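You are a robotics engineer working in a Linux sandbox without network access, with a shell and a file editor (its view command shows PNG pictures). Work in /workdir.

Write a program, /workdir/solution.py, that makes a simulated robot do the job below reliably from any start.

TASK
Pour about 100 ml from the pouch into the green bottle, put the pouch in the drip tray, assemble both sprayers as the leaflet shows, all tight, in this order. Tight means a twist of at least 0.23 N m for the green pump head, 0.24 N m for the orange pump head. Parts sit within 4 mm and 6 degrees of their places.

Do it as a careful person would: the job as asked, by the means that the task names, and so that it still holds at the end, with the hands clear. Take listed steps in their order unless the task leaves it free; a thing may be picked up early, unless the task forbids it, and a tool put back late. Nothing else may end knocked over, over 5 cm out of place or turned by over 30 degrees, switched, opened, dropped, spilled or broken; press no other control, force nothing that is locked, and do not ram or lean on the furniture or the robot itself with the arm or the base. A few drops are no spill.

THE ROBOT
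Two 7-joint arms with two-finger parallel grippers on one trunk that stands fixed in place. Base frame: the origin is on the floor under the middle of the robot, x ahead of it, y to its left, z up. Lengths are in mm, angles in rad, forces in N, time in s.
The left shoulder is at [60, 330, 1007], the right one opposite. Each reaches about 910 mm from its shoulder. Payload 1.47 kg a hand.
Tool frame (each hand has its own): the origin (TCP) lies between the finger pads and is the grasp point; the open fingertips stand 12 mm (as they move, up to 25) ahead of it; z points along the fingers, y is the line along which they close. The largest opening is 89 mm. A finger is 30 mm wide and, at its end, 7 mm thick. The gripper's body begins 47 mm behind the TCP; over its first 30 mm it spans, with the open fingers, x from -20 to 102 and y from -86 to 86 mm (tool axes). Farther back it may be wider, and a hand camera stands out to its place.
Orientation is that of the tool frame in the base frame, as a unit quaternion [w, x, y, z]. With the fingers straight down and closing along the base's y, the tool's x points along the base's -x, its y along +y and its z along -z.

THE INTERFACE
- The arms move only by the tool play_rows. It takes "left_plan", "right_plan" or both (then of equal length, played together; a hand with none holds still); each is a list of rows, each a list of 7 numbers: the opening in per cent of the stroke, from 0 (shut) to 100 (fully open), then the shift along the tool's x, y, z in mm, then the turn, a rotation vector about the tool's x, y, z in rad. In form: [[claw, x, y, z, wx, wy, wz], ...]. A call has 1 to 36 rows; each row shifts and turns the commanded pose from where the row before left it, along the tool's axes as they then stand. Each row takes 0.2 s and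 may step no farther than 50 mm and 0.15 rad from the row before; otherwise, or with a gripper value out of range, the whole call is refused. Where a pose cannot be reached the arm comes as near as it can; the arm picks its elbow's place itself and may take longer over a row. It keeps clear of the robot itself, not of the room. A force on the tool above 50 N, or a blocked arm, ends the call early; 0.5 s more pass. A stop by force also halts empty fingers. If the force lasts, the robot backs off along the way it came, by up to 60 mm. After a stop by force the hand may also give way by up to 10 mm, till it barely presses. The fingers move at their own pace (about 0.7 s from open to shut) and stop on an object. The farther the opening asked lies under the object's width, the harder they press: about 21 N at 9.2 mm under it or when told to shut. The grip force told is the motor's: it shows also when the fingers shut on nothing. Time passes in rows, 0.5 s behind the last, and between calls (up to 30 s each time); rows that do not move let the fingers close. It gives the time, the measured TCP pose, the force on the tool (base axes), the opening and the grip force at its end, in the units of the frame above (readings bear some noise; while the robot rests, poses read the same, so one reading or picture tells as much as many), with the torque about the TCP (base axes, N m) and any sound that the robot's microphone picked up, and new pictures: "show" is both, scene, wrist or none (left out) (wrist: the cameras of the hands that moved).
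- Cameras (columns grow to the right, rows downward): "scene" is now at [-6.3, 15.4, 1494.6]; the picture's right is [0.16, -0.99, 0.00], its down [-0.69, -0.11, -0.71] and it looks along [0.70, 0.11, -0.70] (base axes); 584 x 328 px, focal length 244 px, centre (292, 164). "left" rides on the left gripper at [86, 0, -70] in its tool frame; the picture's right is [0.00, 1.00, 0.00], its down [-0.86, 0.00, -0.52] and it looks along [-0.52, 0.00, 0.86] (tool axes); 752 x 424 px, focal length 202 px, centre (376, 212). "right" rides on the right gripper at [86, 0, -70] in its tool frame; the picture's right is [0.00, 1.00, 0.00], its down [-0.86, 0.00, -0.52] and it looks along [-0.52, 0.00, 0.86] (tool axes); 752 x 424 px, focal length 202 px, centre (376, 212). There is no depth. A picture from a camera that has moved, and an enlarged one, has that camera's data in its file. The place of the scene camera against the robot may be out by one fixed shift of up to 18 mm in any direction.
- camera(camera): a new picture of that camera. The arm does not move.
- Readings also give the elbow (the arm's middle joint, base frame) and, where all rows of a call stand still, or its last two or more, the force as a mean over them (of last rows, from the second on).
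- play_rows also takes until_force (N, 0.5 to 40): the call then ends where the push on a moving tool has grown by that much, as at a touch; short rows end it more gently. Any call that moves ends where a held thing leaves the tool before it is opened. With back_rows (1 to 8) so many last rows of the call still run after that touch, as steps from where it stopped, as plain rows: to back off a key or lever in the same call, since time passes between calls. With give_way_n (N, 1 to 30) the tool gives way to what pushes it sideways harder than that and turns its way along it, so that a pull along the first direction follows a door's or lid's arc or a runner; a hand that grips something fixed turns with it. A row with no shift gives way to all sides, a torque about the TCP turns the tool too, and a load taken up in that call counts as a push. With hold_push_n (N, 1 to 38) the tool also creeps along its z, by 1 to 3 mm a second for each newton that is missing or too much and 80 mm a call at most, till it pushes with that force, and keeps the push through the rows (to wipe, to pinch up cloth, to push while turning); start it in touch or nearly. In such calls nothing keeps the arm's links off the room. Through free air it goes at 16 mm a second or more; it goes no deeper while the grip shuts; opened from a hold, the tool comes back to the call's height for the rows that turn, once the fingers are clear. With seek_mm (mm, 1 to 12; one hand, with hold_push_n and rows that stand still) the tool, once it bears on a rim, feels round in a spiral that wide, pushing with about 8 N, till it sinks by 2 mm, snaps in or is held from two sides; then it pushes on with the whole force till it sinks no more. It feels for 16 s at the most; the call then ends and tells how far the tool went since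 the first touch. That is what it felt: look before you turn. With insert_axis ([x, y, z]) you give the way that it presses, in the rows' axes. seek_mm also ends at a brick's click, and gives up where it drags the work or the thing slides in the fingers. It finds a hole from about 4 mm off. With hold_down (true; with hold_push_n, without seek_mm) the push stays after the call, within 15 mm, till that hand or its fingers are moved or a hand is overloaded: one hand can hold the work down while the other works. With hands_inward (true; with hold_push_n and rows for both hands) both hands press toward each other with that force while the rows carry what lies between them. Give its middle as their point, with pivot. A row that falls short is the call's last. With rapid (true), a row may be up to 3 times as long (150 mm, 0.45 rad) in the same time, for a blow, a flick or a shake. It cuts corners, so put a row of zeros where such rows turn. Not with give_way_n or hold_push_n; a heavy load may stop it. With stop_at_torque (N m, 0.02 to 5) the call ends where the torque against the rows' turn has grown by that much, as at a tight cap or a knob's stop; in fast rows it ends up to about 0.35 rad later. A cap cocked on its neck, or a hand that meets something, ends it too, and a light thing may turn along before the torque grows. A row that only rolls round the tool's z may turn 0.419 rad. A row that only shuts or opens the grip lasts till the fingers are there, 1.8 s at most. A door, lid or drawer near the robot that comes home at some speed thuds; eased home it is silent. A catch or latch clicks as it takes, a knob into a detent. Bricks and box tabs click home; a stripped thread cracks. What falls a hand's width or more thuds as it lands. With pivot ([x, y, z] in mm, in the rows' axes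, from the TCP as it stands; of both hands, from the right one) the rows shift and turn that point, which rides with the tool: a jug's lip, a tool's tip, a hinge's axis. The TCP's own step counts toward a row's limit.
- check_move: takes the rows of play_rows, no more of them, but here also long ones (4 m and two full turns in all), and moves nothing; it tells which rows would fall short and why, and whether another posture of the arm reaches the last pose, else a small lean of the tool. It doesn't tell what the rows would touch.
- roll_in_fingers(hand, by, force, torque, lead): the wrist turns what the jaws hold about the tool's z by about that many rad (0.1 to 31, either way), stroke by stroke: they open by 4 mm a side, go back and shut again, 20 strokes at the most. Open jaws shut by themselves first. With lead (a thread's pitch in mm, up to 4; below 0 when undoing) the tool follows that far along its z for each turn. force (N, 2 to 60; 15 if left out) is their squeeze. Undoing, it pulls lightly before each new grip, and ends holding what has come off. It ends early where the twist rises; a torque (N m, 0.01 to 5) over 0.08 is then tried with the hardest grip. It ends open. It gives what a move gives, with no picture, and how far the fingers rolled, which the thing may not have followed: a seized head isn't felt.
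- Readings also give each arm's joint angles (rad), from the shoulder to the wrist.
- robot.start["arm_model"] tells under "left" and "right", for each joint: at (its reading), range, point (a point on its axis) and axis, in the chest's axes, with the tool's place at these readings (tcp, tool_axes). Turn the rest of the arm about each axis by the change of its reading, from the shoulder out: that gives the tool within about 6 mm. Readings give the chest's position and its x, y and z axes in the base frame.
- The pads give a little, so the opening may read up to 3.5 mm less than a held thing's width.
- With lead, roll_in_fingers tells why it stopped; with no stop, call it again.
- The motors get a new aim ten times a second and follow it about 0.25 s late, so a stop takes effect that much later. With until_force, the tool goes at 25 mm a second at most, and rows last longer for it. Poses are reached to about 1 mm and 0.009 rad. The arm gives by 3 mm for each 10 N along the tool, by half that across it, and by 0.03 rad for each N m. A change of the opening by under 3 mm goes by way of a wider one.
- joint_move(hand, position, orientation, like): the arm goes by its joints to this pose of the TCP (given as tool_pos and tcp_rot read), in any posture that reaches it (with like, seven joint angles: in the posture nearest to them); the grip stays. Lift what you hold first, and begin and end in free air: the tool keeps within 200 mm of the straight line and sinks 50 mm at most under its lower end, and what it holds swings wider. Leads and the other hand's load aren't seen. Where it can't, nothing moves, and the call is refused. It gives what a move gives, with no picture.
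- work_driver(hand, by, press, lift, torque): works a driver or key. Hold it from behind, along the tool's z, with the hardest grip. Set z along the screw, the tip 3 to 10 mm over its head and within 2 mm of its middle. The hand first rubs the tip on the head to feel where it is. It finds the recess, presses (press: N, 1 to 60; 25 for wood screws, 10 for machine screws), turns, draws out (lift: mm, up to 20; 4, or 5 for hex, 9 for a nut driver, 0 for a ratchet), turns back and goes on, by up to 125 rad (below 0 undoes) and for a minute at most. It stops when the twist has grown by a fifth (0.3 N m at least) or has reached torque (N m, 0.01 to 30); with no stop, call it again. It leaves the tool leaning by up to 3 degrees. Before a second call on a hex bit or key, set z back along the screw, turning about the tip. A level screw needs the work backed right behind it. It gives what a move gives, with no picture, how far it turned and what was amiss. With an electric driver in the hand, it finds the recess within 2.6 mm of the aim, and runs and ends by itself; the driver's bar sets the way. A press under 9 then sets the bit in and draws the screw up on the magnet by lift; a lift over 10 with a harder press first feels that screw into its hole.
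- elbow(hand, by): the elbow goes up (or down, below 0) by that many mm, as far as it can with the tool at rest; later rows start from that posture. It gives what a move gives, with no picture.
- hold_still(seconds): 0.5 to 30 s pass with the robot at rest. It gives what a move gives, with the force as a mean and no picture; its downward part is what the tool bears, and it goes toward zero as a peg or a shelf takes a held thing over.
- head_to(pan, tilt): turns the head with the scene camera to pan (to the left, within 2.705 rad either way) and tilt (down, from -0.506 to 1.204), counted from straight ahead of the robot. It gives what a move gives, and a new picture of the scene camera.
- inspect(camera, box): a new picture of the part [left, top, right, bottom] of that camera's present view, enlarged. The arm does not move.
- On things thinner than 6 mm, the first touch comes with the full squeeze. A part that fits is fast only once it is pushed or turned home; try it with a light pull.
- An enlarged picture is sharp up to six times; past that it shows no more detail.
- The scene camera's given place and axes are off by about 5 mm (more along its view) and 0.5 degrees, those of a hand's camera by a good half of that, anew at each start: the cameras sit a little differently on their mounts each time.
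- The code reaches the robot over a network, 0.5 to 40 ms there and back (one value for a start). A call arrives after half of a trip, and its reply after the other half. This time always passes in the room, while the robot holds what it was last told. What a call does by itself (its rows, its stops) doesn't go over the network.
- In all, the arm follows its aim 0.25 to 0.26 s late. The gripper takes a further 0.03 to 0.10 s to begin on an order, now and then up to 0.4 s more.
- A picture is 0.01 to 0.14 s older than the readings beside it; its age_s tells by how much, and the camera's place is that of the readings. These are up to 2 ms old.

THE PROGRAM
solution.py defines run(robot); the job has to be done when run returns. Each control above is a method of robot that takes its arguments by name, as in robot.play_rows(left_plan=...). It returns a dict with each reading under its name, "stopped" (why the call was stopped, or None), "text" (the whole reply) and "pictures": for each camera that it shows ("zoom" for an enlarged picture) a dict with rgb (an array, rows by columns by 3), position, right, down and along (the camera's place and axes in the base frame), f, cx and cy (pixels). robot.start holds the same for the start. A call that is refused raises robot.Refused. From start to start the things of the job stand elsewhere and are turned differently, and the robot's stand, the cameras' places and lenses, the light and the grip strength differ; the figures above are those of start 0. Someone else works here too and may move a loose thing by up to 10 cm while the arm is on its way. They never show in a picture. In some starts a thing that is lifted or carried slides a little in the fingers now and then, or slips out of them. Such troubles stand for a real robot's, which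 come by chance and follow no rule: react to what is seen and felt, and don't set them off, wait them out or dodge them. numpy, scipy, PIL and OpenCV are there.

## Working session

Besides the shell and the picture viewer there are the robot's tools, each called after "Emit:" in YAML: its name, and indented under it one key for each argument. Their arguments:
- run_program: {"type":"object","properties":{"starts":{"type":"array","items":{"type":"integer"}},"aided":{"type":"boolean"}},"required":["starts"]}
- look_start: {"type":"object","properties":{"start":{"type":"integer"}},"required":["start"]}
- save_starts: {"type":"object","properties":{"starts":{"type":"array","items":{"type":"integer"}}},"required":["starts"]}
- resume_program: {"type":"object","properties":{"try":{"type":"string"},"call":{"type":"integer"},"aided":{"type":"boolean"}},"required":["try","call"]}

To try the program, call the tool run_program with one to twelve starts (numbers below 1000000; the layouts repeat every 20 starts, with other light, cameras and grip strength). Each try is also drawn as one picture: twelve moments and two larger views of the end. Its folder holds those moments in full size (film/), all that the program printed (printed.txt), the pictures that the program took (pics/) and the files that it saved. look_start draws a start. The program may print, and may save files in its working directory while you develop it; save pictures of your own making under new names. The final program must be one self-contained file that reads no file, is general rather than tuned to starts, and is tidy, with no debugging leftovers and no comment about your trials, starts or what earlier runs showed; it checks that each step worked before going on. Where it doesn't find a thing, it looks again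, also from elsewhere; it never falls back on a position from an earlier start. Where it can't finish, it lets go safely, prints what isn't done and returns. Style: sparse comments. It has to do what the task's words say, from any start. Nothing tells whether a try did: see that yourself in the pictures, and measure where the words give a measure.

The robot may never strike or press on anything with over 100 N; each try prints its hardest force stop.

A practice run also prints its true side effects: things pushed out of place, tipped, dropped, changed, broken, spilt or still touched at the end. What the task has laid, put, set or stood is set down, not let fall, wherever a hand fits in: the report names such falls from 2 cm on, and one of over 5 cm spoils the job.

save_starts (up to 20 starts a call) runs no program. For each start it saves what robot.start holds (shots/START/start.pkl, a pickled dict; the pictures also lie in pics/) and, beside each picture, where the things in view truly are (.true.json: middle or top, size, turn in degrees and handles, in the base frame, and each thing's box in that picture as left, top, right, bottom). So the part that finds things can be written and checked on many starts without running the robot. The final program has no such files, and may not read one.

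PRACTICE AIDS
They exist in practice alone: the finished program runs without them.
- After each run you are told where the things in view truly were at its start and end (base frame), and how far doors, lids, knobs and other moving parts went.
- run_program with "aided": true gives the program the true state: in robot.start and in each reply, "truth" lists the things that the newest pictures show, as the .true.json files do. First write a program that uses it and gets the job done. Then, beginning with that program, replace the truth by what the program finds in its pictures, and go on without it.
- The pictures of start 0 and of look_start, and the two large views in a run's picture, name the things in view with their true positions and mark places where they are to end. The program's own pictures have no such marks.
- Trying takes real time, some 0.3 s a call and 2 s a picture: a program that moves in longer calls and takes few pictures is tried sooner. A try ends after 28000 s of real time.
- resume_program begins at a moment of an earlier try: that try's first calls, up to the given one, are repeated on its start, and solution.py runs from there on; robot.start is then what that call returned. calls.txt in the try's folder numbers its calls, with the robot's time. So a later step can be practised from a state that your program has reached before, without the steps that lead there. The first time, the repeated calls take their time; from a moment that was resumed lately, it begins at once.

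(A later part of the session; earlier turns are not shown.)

```bash
cd /workdir; cat dev/src/40_kin.py dev/src/50_hand.py
```

```text
# ---------------------------------------------------------------- arm model

UPPER, FORE, WRIST = (52.5, 293.0), (77.5, 342.5), (76.0, 247.0)  # sideways offset, length
STRETCH = 640.0
UNBENT = 0.1  # below this angle of joint 6 the wrist is bent back
STROKE = 88.9
LENS = pose([86, 0, -70], axes(np.array([-0.517, 0, 0.856]), Y))


def tip(width):
    """How far the fingertips stand ahead of the TCP at this opening."""
    return np.sqrt(55.0 ** 2 - (width / 2 - 9) ** 2) - 30


def knuckle(width):
    return 47 + 0.38 * width, -41 - 0.08 * width - 0.0024 * width ** 2


def hand_balls(width):
    """Rows of x, y, z, radius that cover the hand, in the tool frame."""
    t, y = tip(width), width / 2
    ky, kz = knuckle(width)
    half = [(x, y + 3.5, t - z, 3.5) for x in (-11.5, 0, 11.5) for z in (3.5, 11)]
    half += [(x, y + 7, t - z, 8) for x in (-8, 8) for z in (18, 31)]
    half += [(0, y + 9, t - 45, 14), (0, (y + 9 + ky) / 2, (t - 45 + kz) / 2, 12),
             (0, ky, kz, 12), (0, ky - 15, kz - 14, 12), (0, 11, -67, 25), (0, 32, -67, 25),
             (0, 24, -95, 33), (0, 14, -128, 41), (0, 46, -160, 16), (-44, 6, -97, 15),
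             (-44, 6, -113, 15)]
    middle = [(0, 0, -165, 45), (0, 0, -205, 50), (0, 0, -268, 62),
              (90, 0, -82, 23), (65, 0, -103, 14), (48, 0, -115, 14)]
    return np.vstack([half, np.array(half) * [1, -1, 1, 1], middle])


def hand_solids(width):
    t, y = tip(width), width / 2
    ky, kz = knuckle(width)
    return [block([-15, y, t - 52], [15, y + 15, t]), block([-15, -y, t - 52], [15, -y - 15, t]),
            block([-9, -ky - 7, kz - 25], [9, ky + 7, kz + 14]),
            block([-22, -51, -80], [22, 51, -47]), block([-37, -51, -175], [37, 51, -80]),
            block([72, -14, -99], [107, 14, -65]), rod([85, 0, -88], [30, 0, -128], 9),
            block([-57, -16, -123], [0, 16, -87]), rod([0, 0, -175], [0, 0, -315], 48)]


def spin(a, b, angle):
    c, s = np.cos(angle)[..., None], np.sin(angle)[..., None]
    return c * a + s * b, c * b - s * a


def swing(a, b, axis):
    return np.arctan2(dot(np.cross(a, b), axis), dot(a, b))


class Linkage:
    """Kinematics of one arm. Every method takes batches."""

    def __init__(self, model, chest):
        self.shoulder = np.array(model["point"][0]) + chest
        flip = np.sign(model["axis"][0][2])
        self.signs = np.array([flip, 1, flip, 1, flip, 1, flip])
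        self.low, self.high = np.array(model["range"]).T

    def forward(self, q):
        """Tool pose, and a point on and the direction of each joint's axis."""
        x, y, z, shoulder = (np.broadcast_to(v, q.shape[:-1] + (3,))
                             for v in (X, Y, Z, self.shoulder))
        directions = [z]
        x, y = spin(x, y, q[..., 0])
        z, x = spin(z, x, q[..., 1])
        directions += [y, z]
        x, y = spin(x, y, q[..., 2])
        elbow = shoulder + UPPER[0] * x + UPPER[1] * z
        z, x = spin(z, x, q[..., 3])
        directions += [y, z]
        wrist = elbow - FORE[0] * x + FORE[1] * z
        x, y = spin(x, y, q[..., 4])
        z, x = spin(z, x, q[..., 5])
        directions += [y, z]
        tcp = wrist - WRIST[0] * x + WRIST[1] * z
        x, y = spin(-x, -y, q[..., 6])
        points = np.stack([shoulder, shoulder, shoulder, elbow, wrist, wrist, tcp], -2)
        return pose(tcp, np.stack([x, y, z], -1)), points, np.stack(directions, -2)

    def tool(self, q):
        return self.forward(q)[0]

    def balls(self, q):
        T, points, directions = self.forward(q)
        elbow, wrist = points[..., 3, :], points[..., 4, :]
        hinge, fore, side = (directions[..., i, :] for i in (3, 4, 5))
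        balls = [(wrist - a * fore - b * side, r) for a, b, r in (
            (0, 0, 58), (0, 48, 56), (58, 68, 56), (115, 50, 58), (80, 0, 52), (165, 0, 58),
            (230, 0, 60), (300, 0, 66))]
        balls += [((wrist + at(backed(T, WRIST[1] + 15))) / 2, 60), (elbow, 75),
                  (elbow - 70 * hinge, 70), ((elbow + self.shoulder) / 2, 80)]
        return np.stack([c for c, _ in balls], -2), np.array([r for _, r in balls], float)

    def solids(self, q):
        _, points, directions = self.forward(q)
        elbow, wrist = points[3:5]
        hinge, fore, side = directions[3:6]
        return [rod(wrist + 35 * side, wrist - 95 * side, 50), rod(wrist, wrist - 370 * fore, 55),
                rod(wrist - 65 * side, wrist - 65 * side - 150 * fore, 48),
                rod(elbow + 55 * hinge, elbow - 120 * hinge, 70), rod(self.shoulder, elbow, 80)]

    def slack(self, T):
        """How much farther the arm could stretch at this tool pose."""
        d = at(backed(T, WRIST[1])) - self.shoulder
        along = dot(d, T[..., :3, 2])
        across = np.sqrt(np.maximum(dot(d, d) - along ** 2, 0))
        return STRETCH - np.hypot(along, across - WRIST[0])

    def postures(self, T, count=3):
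        """The most comfortable distinct joint vectors for each pose, and their costs."""
        T = T[:, None]
        q7 = np.tile(np.linspace(-2.9, 2.9, 49), 2)
        branch = np.repeat([1, -1], 49)
        x6, y6 = spin(-T[..., :3, 0], -T[..., :3, 1], -q7)
        d = at(backed(T, WRIST[1])) + WRIST[0] * x6 - self.shoulder
        span, d = norm(d), unit(d)
        upper, fore = np.hypot(*UPPER), np.hypot(*FORE)
        bend = np.arccos(np.clip((span ** 2 - upper ** 2 - fore ** 2) / (2 * upper * fore), -1, 1))
        q4 = bend + np.arctan2(*UPPER) + np.arctan2(*FORE)
        dip = np.arctan2(upper * np.sin(bend), fore + upper * np.cos(bend)) + np.arctan2(*FORE)
        left = unit(np.cross(Z, d))
        up = np.cross(d, left)
        a, b = dot(up, y6), dot(left, y6)
        ratio = dot(d, y6) / np.tan(dip) / np.maximum(np.hypot(a, b), 1e-9)
        swivel = wrap(np.arctan2(b, a) + branch * np.arccos(np.clip(ratio, -1, 1)))
        up, y4 = spin(up, left, swivel)
        z5 = spin(d, up, -dip)[0]
        z3 = spin(d, up, q4 - dip)[0]
        y2 = unit(np.cross(Z, z3))
        y2 = y2 * np.sign(dot(y2, y4 + left))[..., None]
        q = np.stack([swing(Y, y2, Z), swing(Z, z3, y2), swing(y2, y4, z3), q4, swing(y4, y6, z5),
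                      swing(z5, T[..., :3, 2], y6), np.broadcast_to(q7, q4.shape)], -1)
        margin = np.minimum(q - self.low, self.high - q).min(-1)
        cost = (swivel ** 2 + q ** 2 @ [0, 0, 0.2, 0, 0.08, 0, 0.08]
                + np.maximum(UNBENT - q[..., 5], 0) * (0.3 + 0.3 * q[..., 4] ** 2)
                + 3 * np.maximum(0.4 - margin, 0) + np.maximum(span - STRETCH + 25, 0) / 25)
        cost[(np.abs(ratio) > 1) | (span > STRETCH) | (span < 230) | (margin < 0.1)
             | (np.abs(swivel) > 1.6) | (q[..., 5] > 2.3)] = np.inf
        rows, picks, costs = np.arange(len(q)), [], []
        for _ in range(count):
            best = cost.argmin(1)
            picks.append(q[rows, best])
            costs.append(cost[rows, best])
            cost[np.abs(q - picks[-1][:, None])[..., 4:].max(-1) < 0.45] = np.inf
        return np.stack(picks, 1), np.stack(costs, 1)

    def track(self, q, path):
        """Joint paths that follow the tool paths as the controller does, and which are sound."""
        out, sound = [q], np.ones(len(q), bool)
        for k in range(1, path.shape[1]):
            errors = []
            for _ in range(3):
                T, points, directions = self.forward(q)
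                e = np.hstack([(at(path[:, k]) - at(T)) / 300,
                               np.cross(T[:, :3, :3], path[:, k, :3, :3], axis=1).sum(2) / 2])
                J = np.concatenate([np.cross(directions, at(T)[:, None] - points) / 300,
                                    directions], -1)
                gram = np.swapaxes(J, 1, 2) @ J + 1e-4 * np.eye(6)
                q = q + np.clip((J @ np.linalg.solve(gram, e[..., None]))[..., 0], -0.5, 0.5)
                errors.append(norm(e))
            sound &= (errors[-1] < 0.004) & (np.abs(q - out[-1]).max(1) < 9 * errors[0] + 0.02)
            sound &= np.minimum(q - self.low, self.high - q).min(1) > 0.08
            out.append(q)
        return np.stack(out, 1), sound


# ---------------------------------------------------------------- moving an arm

TABLE_TOP = block([455, -900, TABLE - 60], [1250, 900, TABLE])
FURNITURE = [block([965, -900, TABLE], [1250, 900, 1020]),  # the leaflet stands somewhere here
             block([-200, -200, 0], [110, 200, 1000]), post(60, 1000, 1400), post(110, 1400, 1600),
             block([500, -900, 1520], [1250, 900, 2000])]


def cover(width, load=None, hold=None):
    """Centres (a set for each hold) and radii of balls round a hand and its load, in the tool frame."""
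    own = hand_balls(width)
    if load is None:
        return own[:, :3], own[:, 3]
    extra = load.balls()
    held = apply(hold, extra[:, :3])
    centres = np.broadcast_to(own[:, :3], held.shape[:-2] + own[:, :3].shape)
    return np.concatenate([centres, held], -2), np.append(own[:, 3], extra[:, 3])


class Space:
    """What a hand has to keep clear of. It may come close to the ground and to `near` things."""

    def __init__(self, hand, near=(), skip=(), alone=False):
        cell = hand.cell
        skip = [*skip, *(hand.load.family() if hand.load else [])]
        things = [thing for thing in cell.things if thing not in skip]
        near = [cell.mat, *near]
        self.close = [TABLE_TOP] + [s for t in things if t in near for s in t.solids()]
        self.wide = FURNITURE + [s for t in things if t not in near for s in t.solids()]
        self.wide += cell.unseen + ([] if alone else hand.other.solids())

    def gap(self, centres, radii):
        touch = clearance(centres, radii, self.close)
        return np.minimum(clearance(centres, radii, self.wide), np.where(touch < -0.3, touch, ROOMY))


class Hand:
    def __init__(self, cell, name, start):
        self.cell, self.name = cell, name
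        self.side = 1 if name == "left" else -1
        self.link = Linkage(start["arm_model"][name], start["chest position"])
        self.other = self.load = self.hold = None
        self.read(start)
        self.aim, self.opening = self.T, self.width
        self.rest = np.array([0.5 * self.side, -0.3, 0, 1.85, 0, 1.4, 0])

    def read(self, reply):
        def reading(key):
            return np.array(reply[f"{self.name}_{key}"], float)

        self.T = pose(reading("tool_pos"), Rotation.from_quat(np.roll(reading("tcp_rot"), -1)).as_matrix())
        self.q = reading("joint angles") * self.link.signs
        self.width, self.torque = float(reading("width")), reading("torque")
        self.force = reading("mean force" if f"{self.name}_mean force" in reply else "force")
        if self.load:
            self.load.move(self.T @ self.hold)

    def solids(self):
        return [s.moved(self.T) for s in hand_solids(self.width)] + self.link.solids(self.q)

    def balls(self):
        return cover(self.width, self.load, self.hold)

    def rows(self, path):
        steps = inv(path[:-1]) @ path[1:]
        claw = np.full(len(steps), np.clip(self.opening / STROKE * 100, 0, 100))
        return np.column_stack([claw, at(steps), rotvec(steps[:, :3, :3])]).tolist()

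    def play(self, *keys, step=40.0, angle=0.13, **options):
        """Move along straight legs through the key poses."""
        path = [self.aim]
        for key in keys:
            path += list(between(legs(path[-1], key), step, angle)[1:])
        for first in range(0, len(path) - 1, 36):
            part = np.array(path[first:first + 37])
            reply = self.cell.call("play_rows", **{f"{self.name}_plan": self.rows(part)}, **options)
            cut_short = reply["stopped"] or "out of reach" in reply["text"]
            yielded = "hold_push_n" in options or "give_way_n" in options
            self.aim = self.T if cut_short or yielded else part[-1]
            if cut_short:
                break
        return reply

    def go(self, *keys, **options):
        reply = self.play(*keys, **options)
        if reply["stopped"] or norm(at(self.T) - at(keys[-1])) > 8:
            raise Trouble(f"the {self.name} arm fell short: {reply['stopped'] or 'out of reach'}")

    def settle(self, T, within=0.7):
        """Go to a pose in free air and take up what the arm falls short by."""
        self.go(T)
        for _ in range(2):
            if norm(at(T) - at(self.T)) > within:
                self.play(shifted(self.aim, 0.6 * (at(T) - at(self.T))))

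    def grip(self, opening):
        self.opening = float(np.clip(opening, 0, STROKE))
        return self.play(self.aim)

    def jump(self, q):
        """Go to a posture by the joints, and tell whether the controller took the order."""
        T = self.link.tool(q)
        try:
            reply = self.cell.call(
                "joint_move", hand=self.name, position=at(T).tolist(), like=(q * self.link.signs).tolist(),
                orientation=np.roll(Rotation.from_matrix(T[:3, :3]).as_quat(), 1).tolist())
        except self.cell.robot.Refused:
            return False
        self.aim = self.T if reply["stopped"] else T
        if reply["stopped"]:
            raise Trouble(f"the {self.name} arm was stopped: {reply['stopped']}")
        return True

    def sweep(self, start, end):
        """Take the tool along a way that is straight in joint space.

        joint_move keeps to such a way only if it is short and the wrist isn't bent back.
        """
        path = self.link.tool(np.linspace(start, end, 13))
        way = at(path)
        if end[5] > UNBENT:
            bulge = norm(way - np.linspace(way[0], way[-1], 13)).max()
            if bulge > 150 or way[:, 2].min() < way[[0, -1], 2].min() - 35:
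                self.sweep(start, (start + end) / 2)
                self.sweep((start + end) / 2, end)
                return
            if self.jump(end):
                return
        rows = max(norm(np.diff(way, axis=0)).max() / 44, norm(twist(path[:-1], path[1:])).max() / 0.135)
        self.go(*self.link.tool(np.linspace(start, end, int(12 * rows) + 2)[1:]), step=49, angle=0.148)

    def rate(self, strokes, space, balls, bias=0.0, enough=6, least=2.0):
        """Cost of each stroke (a row of key poses), inf if it won't do, and its first posture.

        The likelier strokes are tried first, until enough of them are good.
        """
        centres, radii = np.broadcast_to(balls[0], (len(strokes),) + balls[0].shape[-2:]), balls[1]
        slack = self.link.slack(strokes).min(1)
        bias = bias + np.where(slack > 0, np.maximum(30 - slack, 0) / 30, np.inf)
        order = np.argsort(bias)[:np.isfinite(bias).sum()]
        costs, firsts = np.full(len(strokes), np.inf), np.zeros((len(strokes), 7))
        for k in range(0, len(order), 48):
            if np.isfinite(costs).sum() >= enough:
                break
            some = order[k:k + 48]
            some = some[space.gap(apply(strokes[some], centres[some, None]), radii).min(1) > least]
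            if len(some) == 0:
                continue
            Q, comfort = self.link.postures(strokes[some, 0])
            i, j = np.nonzero(np.isfinite(comfort))
            if len(i) == 0:
                continue
            path = between(strokes[some], 12, 0.1)
            gap = space.gap(apply(path, centres[some, None]), radii).min(1)[i]
            joints, sound = self.link.track(Q[i, j], between(strokes[some[i]], 50, 0.2))
            gap = np.minimum(gap, space.gap(*self.link.balls(joints)).min(1))
            comfort[i, j] += np.where(sound & (gap > least), 2 * (1 - gap / ROOMY) ** 2, np.inf)
            comfort += 0.05 * np.abs(Q - self.q).max(-1)
            costs[some] = bias[some] + comfort.min(1)
            firsts[some] = Q[np.arange(len(some)), comfort.argmin(1)]
        return costs, firsts

    def begin(self, strokes, space, balls, bias=0.0, **options):
        """Travel to the start of the best of these strokes, and tell which it is."""
        costs, firsts = self.rate(strokes, space, balls, bias, **options)
        best = int(costs.argmin())
        if np.isinf(costs[best]):
            raise Trouble(f"the {self.name} arm has no room or reach")
        self.travel(firsts[best])
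        return best

    def stopovers(self, goal, scattered):
        """Postures through which a way from here to the goal may lead."""
        anchors = np.linspace(self.q, goal, 5)
        T = self.link.tool(anchors)
        inward = unit((self.link.shoulder - at(T)) * (X + Y))
        ends = [backed(T, 50), backed(T, 110)]
        ends += [shifted(T, up * Z + back * inward) for up, back in (
            (50, 0), (110, 30), (200, 80), (300, 160), (40, 130), (130, 230))]
        nod = rot(0.6 * np.cross(Z, T[:, :3, 2]))
        ends += [pose(at(T) + up * Z, nod @ T[:, :3, :3]) for up in (30, 130)]
        starts = np.tile(T, (len(ends), 1, 1))
        joints, sound = self.link.track(np.tile(anchors, (len(ends), 1)),
                                        between(legs(starts, np.vstack(ends)), 60, 1))
        homes = [np.append(self.rest[:n], q[n:]) for q in (self.q, goal) for n in (4, 6)]
        nodes = np.vstack([joints[sound, -1], homes, self.rest])
        seeds = CHANCE.choice(np.vstack([nodes, [self.q, goal] * 15]), scattered)
        extra = seeds + CHANCE.normal(size=seeds.shape) * [0.25, 0.2, 0.25, 0.2, 0.6, 0.5, 0.6]
        return np.vstack([nodes, np.clip(extra, self.link.low + 0.15, self.link.high - 0.15)])

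    def route(self, goal, margin, scattered):
        """Postures that lead to the goal by joint moves with this much room, or None."""
        space, (centres, radii) = Space(self), self.balls()
        solids = space.close + space.wide

        def gaps(Q):
            return np.minimum(clearance(apply(self.link.tool(Q), centres), radii, solids),
                              clearance(*self.link.balls(Q), solids) + 8)

        def free(a, b):
            Q = np.linspace(a, b, int(np.abs(b - a) @ [40, 40, 30, 35, 20, 20, 8]) + 3)
            gap = gaps(Q)
            ramp = np.arange(len(Q)) * 0.7 - 1.5
            if (gap < np.minimum(margin, np.minimum(gap[0] + ramp, gap[-1] + ramp[::-1]))).any():
                return False
            path = self.link.tool(np.linspace(a, b, len(Q) // 8 + 3))
            if self.load and self.load.wet:
                leans = lean(path @ self.hold)
                if leans.max() > max(leans[0], leans[-1]) + 0.2:
                    return False
            if b[5] > UNBENT:
                return True
            joints, sound = self.link.track(a[None], path[None])
            return sound[0] and np.abs(joints[0, -1] - b)[3:].max() < 0.2

        if free(self.q, goal):
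            return [goal]
        nodes = self.stopovers(goal, scattered)
        nodes = np.vstack([self.q, goal, nodes[gaps(nodes) > margin]])
        lengths = 0.7 + norm(nodes[:, None] - nodes)
        checked = set()
        while True:
            previous = csgraph.dijkstra(lengths, indices=1, return_predecessors=True)[1]
            if previous[0] < 0:
                return None
            way = [0]
            while way[-1] != 1:
                way.append(previous[way[-1]])
            for a, b in zip(way, way[1:]):
                if (a, b) not in checked and not free(nodes[a], nodes[b]):
                    lengths[b, a] = 0
                    break
                checked.add((a, b))
            else:
                return list(nodes[way[1:]])

    def travel(self, goal):
        if np.abs(goal - self.q).max() < 0.01:
            return
        way = self.route(goal, 18, 0) or self.route(goal, 10, 60) or self.route(goal, 6, 120)
        if way is None:
            raise Trouble(f"the {self.name} arm finds no way")
        for start, end in zip([self.q] + way, way):
            self.sweep(start, end)

    def park(self):
        self.travel(self.rest)

    def attach(self, thing):
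        self.load, self.hold = thing, inv(self.T) @ thing.T

    def release(self, opening):
        self.load = self.hold = None
        self.grip(opening)
```

```bash
cd /workdir; cat dev/x/cell0.py dev/x/p12.py dev/x/p14.py dev/mk.sh last.sh lg.sh
```

```text
import pickle, builtins, os
_log=open('log.txt','w')
def print(*a): builtins.print(*a,file=_log,flush=True)
np.set_printoptions(precision=2, suppress=True, linewidth=200)
DOWN = np.diag([1.0, -1.0, -1.0])

def pinches(point, width, yaws, tilts, bite, floor=-np.inf):
    yaw, tilt = rad(np.array(list(itertools.product(yaws, tilts)), float)).T
    R = rot(np.outer(yaw, Z)) @ rot(np.outer(-tilt, Y)) @ DOWN
    x = -np.clip(np.sin(2 * tilt) / 0.7, -1, 1) * max(15 - bite, 0)
    G = pose(point - R[..., 0] * x[:, None] - R[..., 2] * (tip(width) - bite), R)
    lowest = apply(G, [[-15, 0, tip(width)], [15, 0, tip(width)]])[..., 2].min(1)
    return shifted(G, np.outer(np.maximum(floor - lowest, 0), Z)), tilt

NAMES={'bottle':'bottle','head':'pump head','trigger':'trigger lever','nozzle':'nozzle','hood':'sprayer hood'}
MID={'bottle':[0,0,75],'head':[1,0,26],'trigger':[0,0,7],'nozzle':[0,0,8.4],'hood':[0,0,12.2],'holder':[0,0,19],'pouch':[0,0,125.4],'tube':[0,0,78],'tray':[0,0,4]}
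class Cell:
    def __init__(self, robot):
        self.robot=robot; self.n=0
        self.left,self.right=self.hands=[Hand(self,n,robot.start) for n in ('left','right')]
        self.left.other,self.right.other=self.right,self.left
        self.unseen=[]; self.truth={}; self.note(robot.start); self.pics={}
        self.by={}
        for k,t in self.truth.items():
            kind=[a for a,b in {**NAMES,'holder':'holder','pouch':'pouch','tube':'tube','tray':'drip'}.items() if k.endswith(b)][0]
            col=k.split()[0] if k.split()[0] in('green','orange') else None
            th=Thing(kind,col); th.key=k; self.by[str(th)]=th; self.cheat(th)
        a,b=self.by['green tube'].T,self.by['orange tube'].T
        st=Thing('stand'); st.T=upright([*((at(a)+at(b))/2)[:2],MAT],bearing(at(b)-at(a))); self.by['stand']=st
        self.mat=Thing('mat'); self.mat.T=pose([690,at(st.T)[1]+300,TABLE])
        self.things=[*self.by.values(),self.mat]
    def cheat(self,th):
        t=self.truth[th.key]
        th.T=upright(t.get('centre',t.get('top')),rad(t['yaw']))@pose(-np.array(MID[th.kind]))
    def note(self,r):
        tubes=[t for t in r.get('truth') or [] if t['name']=='dip tube']
        for t in r.get('truth') or []:
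            if t['name'].endswith((*NAMES.values(),'holder','pouch','drip')): self.truth[t['name']]=t
        for c,t in zip(('green','orange'),tubes): self.truth[c+' tube']=t
    def call(self,name,**k):
        assert self.n<400
        r=getattr(self.robot,name)(**k); self.n+=1; self.note(r)
        if 'left_tool_pos' in r:
            for h in self.hands: h.read(r)
            h=self.left if 'left_plan' in k or k.get('hand')=='left' else self.right
            ex=[l for l in r['text'].split('\n') if 'reach' in l or not l.startswith(('t:', 'left_', 'right_', 'chest', 'head pan','left joints allow','right joints allow'))]
            print(f"#{self.n} t={r['t']:.1f} {name[:5]} {h.name[0]} p{at(h.T)} F{h.force} T{h.torque} w{h.width} oF{h.other.force} oT{h.other.torque}",' | '.join(ex))
        return r
    def show(self,*ns):
        for n in ns: print('   TRUE',n,{k:v for k,v in self.truth[self.by[n].key].items() if k not in('name','size','box')})
    def zoom(self,h,P,mag=6,tag=None):
        d=apply(inv(h.T@LENS),P)
        u,v=376+202.2*d[0]/d[2],212+202.2*d[1]/d[2]
        w,hh=376/mag,212/mag
        u=np.clip(u,w,752-w); v=np.clip(v,hh,424-hh)
        r=self.call('inspect',camera=h.name,box=[float(x) for x in (u-w,v-hh,u+w,v+hh)])
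        print('   pic',self.n,tag)
        return r['pictures']['zoom']
    def szoom(b,P,mag=6):
        if not hasattr(b,'scene'): b.scene=b.call('camera',camera='scene')['pictures']['scene']
        c=b.scene
        d=np.asarray(P)-c['position']; u=c['cx']+c['f']*d@c['right']/(d@c['along']); v=c['cy']+c['f']*d@c['down']/(d@c['along'])
        w,h=292/mag,164/mag
        u=np.clip(u,w,584-w); v=np.clip(v,h,328-h)
        return b.call('inspect',camera='scene',box=[float(x) for x in (u-w,v-h,u+w,v+h)])['pictures']['zoom']
    def save(self,tag):
        r,self.robot=self.robot,None
        st=dict(n=self.n,truth=self.truth,T={k:t.T for k,t in self.by.items()},key={k:getattr(t,'key',None) for k,t in self.by.items()},riders={k:[str(x) for x in t.riders] for k,t in self.by.items()},
                hands=[(h.aim,h.opening,str(h.load) if h.load else None,h.hold) for h in self.hands])
        pickle.dump(st,open(f'/workdir/tmp/state_{tag}.pkl','wb')); self.robot=r
        print('SAVED',tag,'at call',self.n)
    def pick(self,h,thing,G,bias,width,lift=40,near=(),open_by=16,squeeze=12):
        W=thing.T@G
        S=legs(backed(W,45),W,shifted(W,lift*Z))
        h.grip(width+open_by)
        t0=time.process_time()
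        i=h.begin(S,Space(h,near=[thing,*near]),h.balls(),bias)
        print('  plan cpu',time.process_time()-t0,'tilt',np.degrees(np.arccos(-W[i,2,2])))
        h.settle(backed(W[i],4)); h.go(backed(h.aim,-4),step=10)
        h.grip(width-squeeze); h.attach(thing)
        h.go(shifted(h.aim,lift*Z),step=20)
    def put_strokes(self,W,lift):
        return legs(shifted(W,lift*Z),W,backed(W,45))
    def put_cost(self,h,goals,G,width,lift,near=(),skip=()):
        W=(goals[None]@G[:,None]).reshape(-1,4,4)
        return h.rate(self.put_strokes(W,lift),Space(h,near=near,skip=skip),cover(width+16),np.zeros(len(W)),enough=1e9)[0].reshape(len(G),-1).min(1)
def resume(robot,start,tag):
    st=pickle.load(open(f'/workdir/tmp/state_{tag}.pkl','rb'))
    s0=pickle.load(open(f'/workdir/shots/{start}/start.pkl','rb'))
    c=Cell.__new__(Cell); c.robot=robot; c.n=0; c.truth=st['truth']; c.unseen=[]
    r=robot.hold_still(seconds=0.5)
    c.left,c.right=c.hands=[Hand(c,n,{**s0,**r}) for n in ('left','right')]
    c.left.other,c.right.other=c.right,c.left
    c.by={}
    for k,T in st['T'].items():
        w=k.split(); th=Thing(w[-1],w[0] if len(w)>1 else None); th.T=T; th.key=st['key'][k]; c.by[k]=th
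    for k,v in st['riders'].items(): c.by[k].riders=[c.by[x] for x in v]
    c.mat=Thing('mat'); c.mat.T=pose([690,at(c.by['stand'].T)[1]+300,TABLE]); c.things=[*c.by.values(),c.mat]
    for h,(aim,op,ld,hold) in zip(c.hands,st['hands']): h.aim,h.opening,h.load,h.hold=aim,op,c.by[ld] if ld else None,hold
    c.n=st['n']+1
    return c
def spins(T,n=12): return T@turn(np.outer(np.arange(n)*2*np.pi/n,Z))
def eyes(P,dist,azs,els,rolls=(0,)):
    az,el,ro=rad(np.array(list(itertools.product(azs,els,rolls)),float)).T
    d=heading(az)*np.cos(el)[:,None]-np.outer(np.sin(el),Z)
    return pose(P-dist*d,axes(d,heading(az-np.pi/2)))@turn(np.outer(ro,Z))@inv(LENS)
def peek(c,h,P,dist,azs,els,mag=6,tag=None,up=15):
    E=eyes(np.array(P,float),dist,azs,els)@LENS@turn(-rad(up)*X)@inv(LENS)
    h.begin(E[:,None],Space(h),h.balls(),np.arange(len(E))*0.1)
    return c.zoom(h,P,mag,tag)
def present(c,h,th,tag,views):
    o=h.other; out=[]
    P=np.array([450,0,1130.])
    s=h.side
    E=eyes(P,150,(90*s,),(0,))@LENS@turn(-rad(15)*X)@inv(LENS)
    o.begin(E[:,None],Space(o),o.balls())
    mid=h.hold@pose(MID[th.kind])
    for z,x in views:
        W=pose(P,axes(np.array(z,float)*[1,-s,1],np.array(x,float)*[1,-s,1]))@pose(-at(mid))
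        try: h.begin(W[None,None],Space(h),h.balls())
        except Trouble as e: print('skip',z,x,e); continue
        out.append((c.zoom(o,at(h.T@mid),4,tag),c.zoom(h,at(h.T@mid),3,tag),h.T,o.T,h.hold))
    pickle.dump(out,open(f'/workdir/tmp/views_{tag}.pkl','wb'))
VIEWS=[((1,0,0),(0,0,1)),((.7,.7,0),(0,0,1)),((0.25,1,0),(0,0,1)),((1,0,0),(0,-1,0))]
def holder_test(c):
    L,R=c.hands; hold=c.by['holder']
    G,t=pinches(np.array([109,0,20.]),22,(90,270),(25,35,45),10)
    W=hold.T@G; R.grip(40)
    i=R.begin(legs(shifted(W,50*Z),W),Space(R,skip=[hold]),R.balls(),t); print('== tilt',np.degrees(t[i]))
    R.settle(shifted(W[i],45*Z)); R.play(shifted(R.aim,-45*Z),until_force=5,step=5); R.grip(0); c.zoom(R,at(R.T),2); c.show('holder')
    R.go(shifted(R.aim,-50*X),step=8); c.zoom(R,at(hold.T),1.5); c.show('holder')
    R.go(shifted(R.aim,20*Z),step=8); c.zoom(R,at(hold.T),1.5); c.show('holder')
    R.go(shifted(R.aim,40*Z),step=8); c.zoom(R,at(hold.T),1.5); c.show('holder')
    c.call('hold_still',seconds=5); c.zoom(R,at(hold.T),1.5); c.show('holder')
    R.go(shifted(R.aim,-30*X),step=30); c.zoom(R,at(hold.T),1.5); c.show('holder')
    R.go(shifted(R.aim,-60*Z),step=8); R.grip(40); R.go(shifted(R.aim,50*Z)); c.zoom(R,at(hold.T),1.5); c.show('holder')
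LIP=np.array([62,0,232.])
def tipping(mouth,az,deg):
    t=rad(np.array(deg,float)); R=rot(az*Z)@rot(np.outer(t,Y))
    up=np.maximum(10+24/np.tan(np.clip(t,.25,1.57)),230*np.cos(t)-150+30)
    return pose(mouth+np.outer(up,Z)-np.outer(5+35*np.cos(np.minimum(t*1.3,1.57))**2,heading(az)),R)@pose(-LIP)
def run(robot):
    if not any(t['name']=='spray drip' for t in robot.start['truth']): robot.start['truth'].append(dict(name='spray drip',top=[800,300,753],yaw=-90))
    c=Cell(robot); L,R=c.hands; by=c.by
    L.park(); R.park(); c.call('camera',camera='scene')
    k={698:2,700:4,675:0}[int(round(at(by['pouch'].T)[0]))]
    p,bot,tray=by['pouch'],by['green bottle'],by['tray']
    def pg(x,z,t,up): return pose([x,0,z])@turn(-rad(t)*Y)@pose(R=DOWN)@turn(Z*(0 if up else np.pi))
    if k==0:
        for x,z,t in ((-10,212,0),(-45,205,20)):
            W=p.T@pg(x,z,t,0); L.grip(55); L.begin(legs(backed(W,70),W)[None],Space(L,skip=[p]),L.balls()); L.go(W,step=15); L.grip(0); L.go(shifted(W,30*Z)); L.go(shifted(W,30*Z-60*X)); c.zoom(L,at(p.T),1); c.show('pouch')
            L.go(shifted(W,30*Z)); c.zoom(L,at(p.T),1); c.show('pouch'); L.go(W,step=8); L.grip(55); L.go(backed(W,70)); c.zoom(L,at(p.T),1); c.show('pouch'); c.cheat(p)
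    opts=[(-30,91,85,1),(-30,110,70,0),(-38,105,55,0),(-46,110,45,0),(-52,110,38,0)]
    G=np.array([pg(*o) for o in opts]); W=p.T@G
    L.grip(88); i=L.begin(legs(backed(W,70),W,shifted(W,50*Z)),Space(L,skip=[p]),L.balls(),(np.arange(5)!=k)*20.,enough=9); W=W[i]; print('== grip',opts[i])
    L.go(W,step=15); L.grip(60); L.grip(50); L.grip(0); L.attach(p); L.go(shifted(W,60*Z),step=10)
    mouth=at(bot.T)+150*Z
    azs=rad(np.arange(-90,91,15.))
    S=np.array([tipping(mouth,a,range(0,100,15))@inv(L.hold) for a in azs])
    i=L.begin(S,Space(L,near=[bot]),L.balls()); az=azs[i]; print('== az',np.degrees(az))
    def tip_to(a,b,st): L.go(*(tipping(mouth,az,np.linspace(a,b,int(abs(b-a)/st)+1)[1:])@inv(L.hold)))
    tip_to(0,66,3)
    d=np.degrees(az)
    peek(c,R,mouth-60*Z,220,[d+s*k for k in (90,75,105,60) for s in (1,-1)],(0,10,20),2,up=0); c.show('pouch'); print('== model',at(p.T@pose(MID['pouch'])))
    L.go(L.aim); c.save('tip66_%d'%at(bot.T)[0])
    last=66
    for a in (72,76,78,79,80,81,82,83,84,85,86):
        tip_to(last,a,1); last=a
        c.zoom(R,mouth-60*Z,2); c.call('hold_still',seconds=4); c.zoom(R,mouth-60*Z,2); c.call('hold_still',seconds=10); print('==',a,L.force,c.truth['pouch'])
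        if a==72: w0=L.force[2]
        if L.force[2]-w0>.9: break
    tip_to(last,60,3); c.zoom(R,mouth-60*Z,2);  c.call('hold_still',seconds=20); print('== end',L.force)
    tip_to(60,0,4); R.park()
    c.cheat(tray); W=tray.T@turn(np.outer(rad(np.array([0,15,-15,30,-30,180,165,195,150,210])),Z)); W[:,2,3]=753; W=W@inv(L.hold)
    S=legs(shifted(W,40*Z),W,backed(W,70))
    i=L.begin(S,Space(L,near=[tray]),cover(88),np.array([0,1,1,2,2]*2)); print('== tray',i)
    L.go(shifted(W[i],10*Z),step=10); L.play(shifted(W[i],-5*Z),until_force=2.5,step=2); print('== down',at(p.T)); L.release(88); L.go(S[i,2],step=15); L.park(); c.szoom(at(p.T)+60*Z,5); c.show('pouch')
def viewpoints(point, distance, bearings, dips):
    az, el = rad(np.array(list(itertools.product(bearings, dips)), float)).T
    d = heading(az) * np.cos(el)[:, None] - np.outer(np.sin(el), Z)
    return pose(point - distance * d, axes(d, heading(az - np.pi / 2))) @ turn(-0.38 * X) @ inv(LENS)
def blocked(eye, points, solids):
    hit = np.zeros(np.broadcast_shapes(eye.shape, points.shape)[:-1], bool)
    for s in solids:
        a, b = ((p - at(s.T)) @ s.T[:3, :3] for p in (eye, points))
        half = s.half + s.radius * (X + Y)
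        t = (np.multiply.outer([-1, 1], half + 0 * (a + b)) - a) / (b - a + 1e-9)
        hit |= np.maximum(t.min(0).max(-1), 0) < np.minimum(t.max(0).min(-1), 1)
    return hit
def run(robot):
    c=Cell.__new__(Cell); c.robot=robot; c.n=0; c.truth={}
    c.left,c.right=c.hands=[Hand(c,n,robot.start) for n in ('left','right')]
    c.left.other,c.right.other=c.right,c.left
    c.things=[]; c.mat=Thing('mat'); c.unseen=[block([460,-900,740],[1000,900,1010])]
    seen=list(robot.start['truth']); out=[]
    def shot(h,box,tag):
        r=c.call('inspect',camera=h.name,box=[float(x) for x in box]); seen.extend(r['truth'])
        p=dict(r['pictures']['zoom']); p['rgb']=cv2.imencode('.png',np.asarray(p['rgb']))[1]
        out.append(dict(pic=p,tag=tag,hand=h.name,state={g.name:(g.T,g.q,g.width) for g in c.hands}))
    for h in c.hands: h.park()
    for h in c.hands:
        for y,az,el in ((560,0,85),(520,45,55),(330,0,55),(330,0,85),(330,-70,68),(110,0,85),(100,-45,55),(-60,-80,60)):
            E=viewpoints(np.array([680,y*h.side,750.]),480,[az*h.side],[el])
            try: h.begin(E[:,None],Space(h),h.balls())
            except Trouble as e: print('==',h.name,y,az,el,e); continue
            shot(h,[167,0,585,236],'survey')
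        h.park()
    uniq={(t['name'],round(t.get('centre',[0,0])[1]/20) if t['name']=='dip tube' else 0):t for t in seen if t['name'].endswith((*NAMES.values(),'holder','pouch','tube','drip'))}
    print('==',{t['name']:t for t in seen if not t['name'].endswith((*NAMES.values(),'holder','pouch','tube','drip'))})
    robot.start['truth']=list(uniq.values()); robot.start.update({k:v for k,v in robot.hold_still(seconds=.5).items() if k!='truth'})
    c=Cell(robot); c.n=0
    for th in sorted(c.by.values(),key=lambda t:at(t.T)[1]):
        if th.kind in('stand',) or str(th)=='orange tube': continue
        t=c.truth[th.key]; P=np.array(t.get('centre',t.get('top')),float)
        if t.get('tilt',0)>30 and th.kind=='bottle': th.shape=Shape([post(80,50,105)])
    for th in sorted(c.by.values(),key=lambda t:at(t.T)[1]):
        if th.kind in('stand',) or str(th)=='orange tube': continue
        t=c.truth[th.key]; P=np.array(t.get('centre',t.get('top')),float)+{'tube':70,'pouch':50}.get(th.kind,0)*Z
        size={'pouch':150,'holder':140,'tray':110,'bottle':100,'tube':80}.get(th.kind,48); dist=260 if size<100 else 330
        h=c.left if P[1]>0 else c.right; h.other.park()
        E=viewpoints(P,dist,range(-120,121,30),(35,55,80)); eye=at(E@LENS); d=unit(eye-P)
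        pts=P+np.vstack([np.eye(3),-np.eye(3)[:2]])*min(size/2,30)
        bias=3*blocked(eye[:,None],pts,[s for o in c.things if o not in(th,c.mat) and not (th.kind=='tube' and o.kind=='stand') for s in o.solids()]).sum(1)*1.
        for k in range(3):
            try: i=h.begin(E[:,None],Space(h),h.balls(),bias,least=12)
            except Trouble as e: print('==',th,e); break
            bias=bias+8*np.maximum(d@d[i]-.5,0)*2
            m=apply(inv(h.T@LENS),P); u,v=376+202.2*m[:2]/m[2]-[0,164]; hh=np.clip(202.2*size/m[2],212/6,212); w=hh*752/424
            u=np.clip(u,w,752-w); v=np.clip(v,hh,424-hh); shot(h,(u-w,v-hh,u+w,v+hh),str(th))
    pickle.dump((out,c.truth),open('data.pkl','wb'))
#!/bin/bash
cd /workdir/dev; cat src/10_geom.py src/20_models.py src/40_kin.py src/50_hand.py x/cell0.py "$@" > ../solution.py; python3 -m py_compile ../solution.py
ls -d /workdir/runs/* | tail -1
#!/bin/bash
cat ${1:-$(/workdir/last.sh)}/log.txt | sed 's/ oF.*oT\[[^]]*\]//; s/ T\[[^]]*\]//' | cut -c1-250 | grep -v ' pic '
```

```bash
cd /workdir; cat dev/load.py dev/t_sur.py dev/t_ov2.py dev/tr.py; cat dev/log.txt | head -40
```

```text
import pickle,glob,time,sys
src=''.join(open(f).read() for f in sorted(glob.glob('/workdir/dev/src/[1-4]*.py')))
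exec(compile(src,'src','exec'))
np.set_printoptions(precision=2,suppress=True,linewidth=200)
class H:
    def __init__(s,n): s.name=n; s.mount=np.eye(4)
s0=pickle.load(open('/workdir/shots/0/start.pkl','rb'))
LINK={n:Linkage(s0['arm_model'][n],s0['chest position']) for n in('left','right')}
ALL=(21,22,26,30,33,37,38,39)
def load(n,mounts=True):
    out,truth=pickle.load(open(f'/workdir/data/{n}.pkl','rb')); hands={k:H(k) for k in('left','right')}; V=[]
    for o in out:
        p=dict(o['pic']); p['rgb']=cv2.imdecode(p['rgb'],1)
        scr=[x for k,(T,q,w) in o['state'].items() for x in [s.moved(T) for s in hand_solids(w)][:3 if k==o['hand'] else 99]+(LINK[k].solids(q) if k!=o['hand'] else [])]
        v=View(p,hands[o['hand']],scr); v.tag=o['tag']; V.append(v)
    if mounts:
        for h,m in zip(hands.values(),pickle.load(open(f'/workdir/data/m{n}.pk','rb'))): h.mount=m
    return V,list(hands.values()),truth
_load=load
def load(n,mounts=True):
    V,hands,truth=_load(n,mounts); P=np.array([690,0,749])+CHANCE.uniform(-1,1,(500,3))*[130,300,0]
    for h in hands: h.grey=np.nanmedian(np.vstack([v.sample(v.rgb,P) for v in V[:16] if v.hand is h]),0)
    return V,hands,truth
NAMES={'bottle':'bottle','head':'pump head','trigger':'trigger lever','nozzle':'nozzle','hood':'sprayer hood','tube':'tube'}
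MID={'bottle':[0,0,75],'head':[1,0,26],'trigger':[0,0,7],'nozzle':[0,0,8.4],'hood':[0,0,12.2],'holder':[0,0,19],'pouch':[0,0,125.4],'tube':[0,0,78],'tray':[0,0,4]}
def things(truth):
    out=[]
    for k,key in (('holder','bottle holder'),('pouch','pouch'),('tray','spray drip')): t=Thing(k); t.true=truth[key]; out.append(t)
    for k in NAMES:
        for c in('green','orange'): t=Thing(k,c); t.true=truth[c+' '+NAMES[k]]; out.append(t)
    for t in out: t.P=np.array(t.true.get('centre',t.true.get('top'))); t.T0=upright(t.P,rad(t.true['yaw']))@pose(-np.array(MID[t.kind]))
    return out
def err(t,T):
    dy=np.degrees(wrap(bearing(T[:3,0])-rad(t.true['yaw'])))
    if t.kind in('nozzle','bottle','tube'): dy=0
    if t.kind=='tray': dy=(dy+90)%180-90
    return np.r_[apply(T,MID[t.kind])-t.P,dy,np.degrees(lean(T))-t.true.get('tilt',0)]
def draw(v,t,T):
    o=v.rgb.copy()
    for (hue,pts),(P,ac,miss,blur) in zip(t.patches,contacts(t,T[None],v,4,[])):
        o[cv2.morphologyEx(v.mask(hue),cv2.MORPH_GRADIENT,np.ones((2,2)))>0]=(0,255,255)
        cv2.polylines(o,[(v.project(P[0])*8).astype(np.int32)],True,(255,0,0),1,cv2.LINE_AA,3)
    return o
def sheet(tiles,cols,scale=1):
    tiles=[cv2.resize(t,None,fx=scale,fy=scale,interpolation=cv2.INTER_AREA) for t in tiles]; n=len(tiles); tiles+=[tiles[0]*0]*cols
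    cv2.imwrite('/workdir/tmp/m.png',np.vstack([np.hstack(tiles[i:i+cols]) for i in range(0,n,cols)])[...,::-1])
from load import *
R={}
for n in ALL:
    V,hands,truth=load(n); TH=things(truth); S=V[:16]; t0=time.process_time()
    M=mat_pose(S); st=upright((np.array(truth['green tube']['centre'])+truth['orange tube']['centre'])/2,rad(truth['green tube']['yaw']+90))
    print(n,'mat',at(M)[:2]-apply(st,[-20,300,0])[:2],np.degrees(bearing(M[:3,0])).round(1),truth['green tube']['yaw']+90)
    ground=lambda p: MAT if (abs(apply(inv(M),p)[:2])<[170,440]).all() else TABLE
    for t in TH:
        known=[s for o in TH for s in o.solids()]
        sp=[p for p in spots(t,S) if min([s.distance(p) for s in known]+[9])>6][:4]
        F=sorted([recognise(t,p,S,known,ground(p)) for p in sp],key=lambda f:-f[1])
        if not F: print('  ',t,'none'); continue
        t.T,q,lead=F[0]; e=err(t,t.T)
        if t.kind=='tube': e[:3]=min([err(o,t.T)[:3] for o in TH if o.kind=='tube'],key=norm)
        R.setdefault(t.kind,[]).append(np.r_[e,q,lead,F[1][1] if len(F)>1 else 0])
        if abs(e[:3]).max()>2.5 or abs(e[3:]).max()>5 or q<.5: print('  ',t,e,np.array([f[1] for f in F]),lead.round(2),t.true.get('tilt'))
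    print('   cpu',round(time.process_time()-t0,1))
for k,v in R.items(): print('%8s'%k,np.median(v,0),np.percentile(abs(v-np.median(v,0)),75,axis=0)[:5],np.min(v,0)[5].round(2),np.max(v,0)[7].round(2))
from load import *
tiles=[]
for a in sys.argv[1:]:
    n,name=a.split(':'); name=name.replace('_',' ')
    V,hands,truth=load(int(n)); t=[t for t in things(truth) if str(t)==name][0]; vs=[v for v in V if v.tag in(name,'survey') and v.frames(v.project(t.P))]
    T,q,_=align(t,t.T0[None],vs,(30,20,15,10,8,5,3,3),[]); T=T[0]; print(a,q,err(t,T),len(vs),[p.round() for p in spots(t,V[:16])][:7])
    for v in vs[-6:]:
        o=draw(v,t,T); uv=v.project(apply(T,np.vstack([p for _,p in t.patches]))); c=(uv.max(0)+uv.min(0))/2; r=min(int((uv.max(0)-uv.min(0)).max()*1.15),500)
        tiles.append(cv2.resize(cv2.getRectSubPix(o,(r,r),tuple(np.clip(c,0,v.size-1))),(210,210),interpolation=cv2.INTER_AREA if r>210 else cv2.INTER_CUBIC))
sheet(tiles,6)
import json,glob,pickle,numpy as np
def truth(s):
    d={}
    for f in sorted(glob.glob(f'/workdir/shots/{s}/**/*.true.json',recursive=True)):
        j=json.load(open(f)); j=j if isinstance(j,list) else j.get('things',j)
        for t in j:
            k=t['name']
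            if k=='dip tube': k+=str(t['centre'][1])
            d[k]=t
    return d
if __name__=='__main__':
  for s in range(20):
    d=truth(s); o=[]
    for k in ('pouch','spray drip','green bottle','orange bottle','bottle holder'):
        t=d.get(k)
        o.append('%-19s'%('-' if not t else '%d,%d y%d%s'%(*t.get('centre',t.get('top'))[:2],t['yaw'],' t%d'%t['tilt'] if t.get('tilt') else '')))
    print('%2d'%s,*o)
  print(truth(0)['spray drip'],truth(1)['pouch'],truth(5)['pouch']['size'],truth(12)['pouch']['size'])
```

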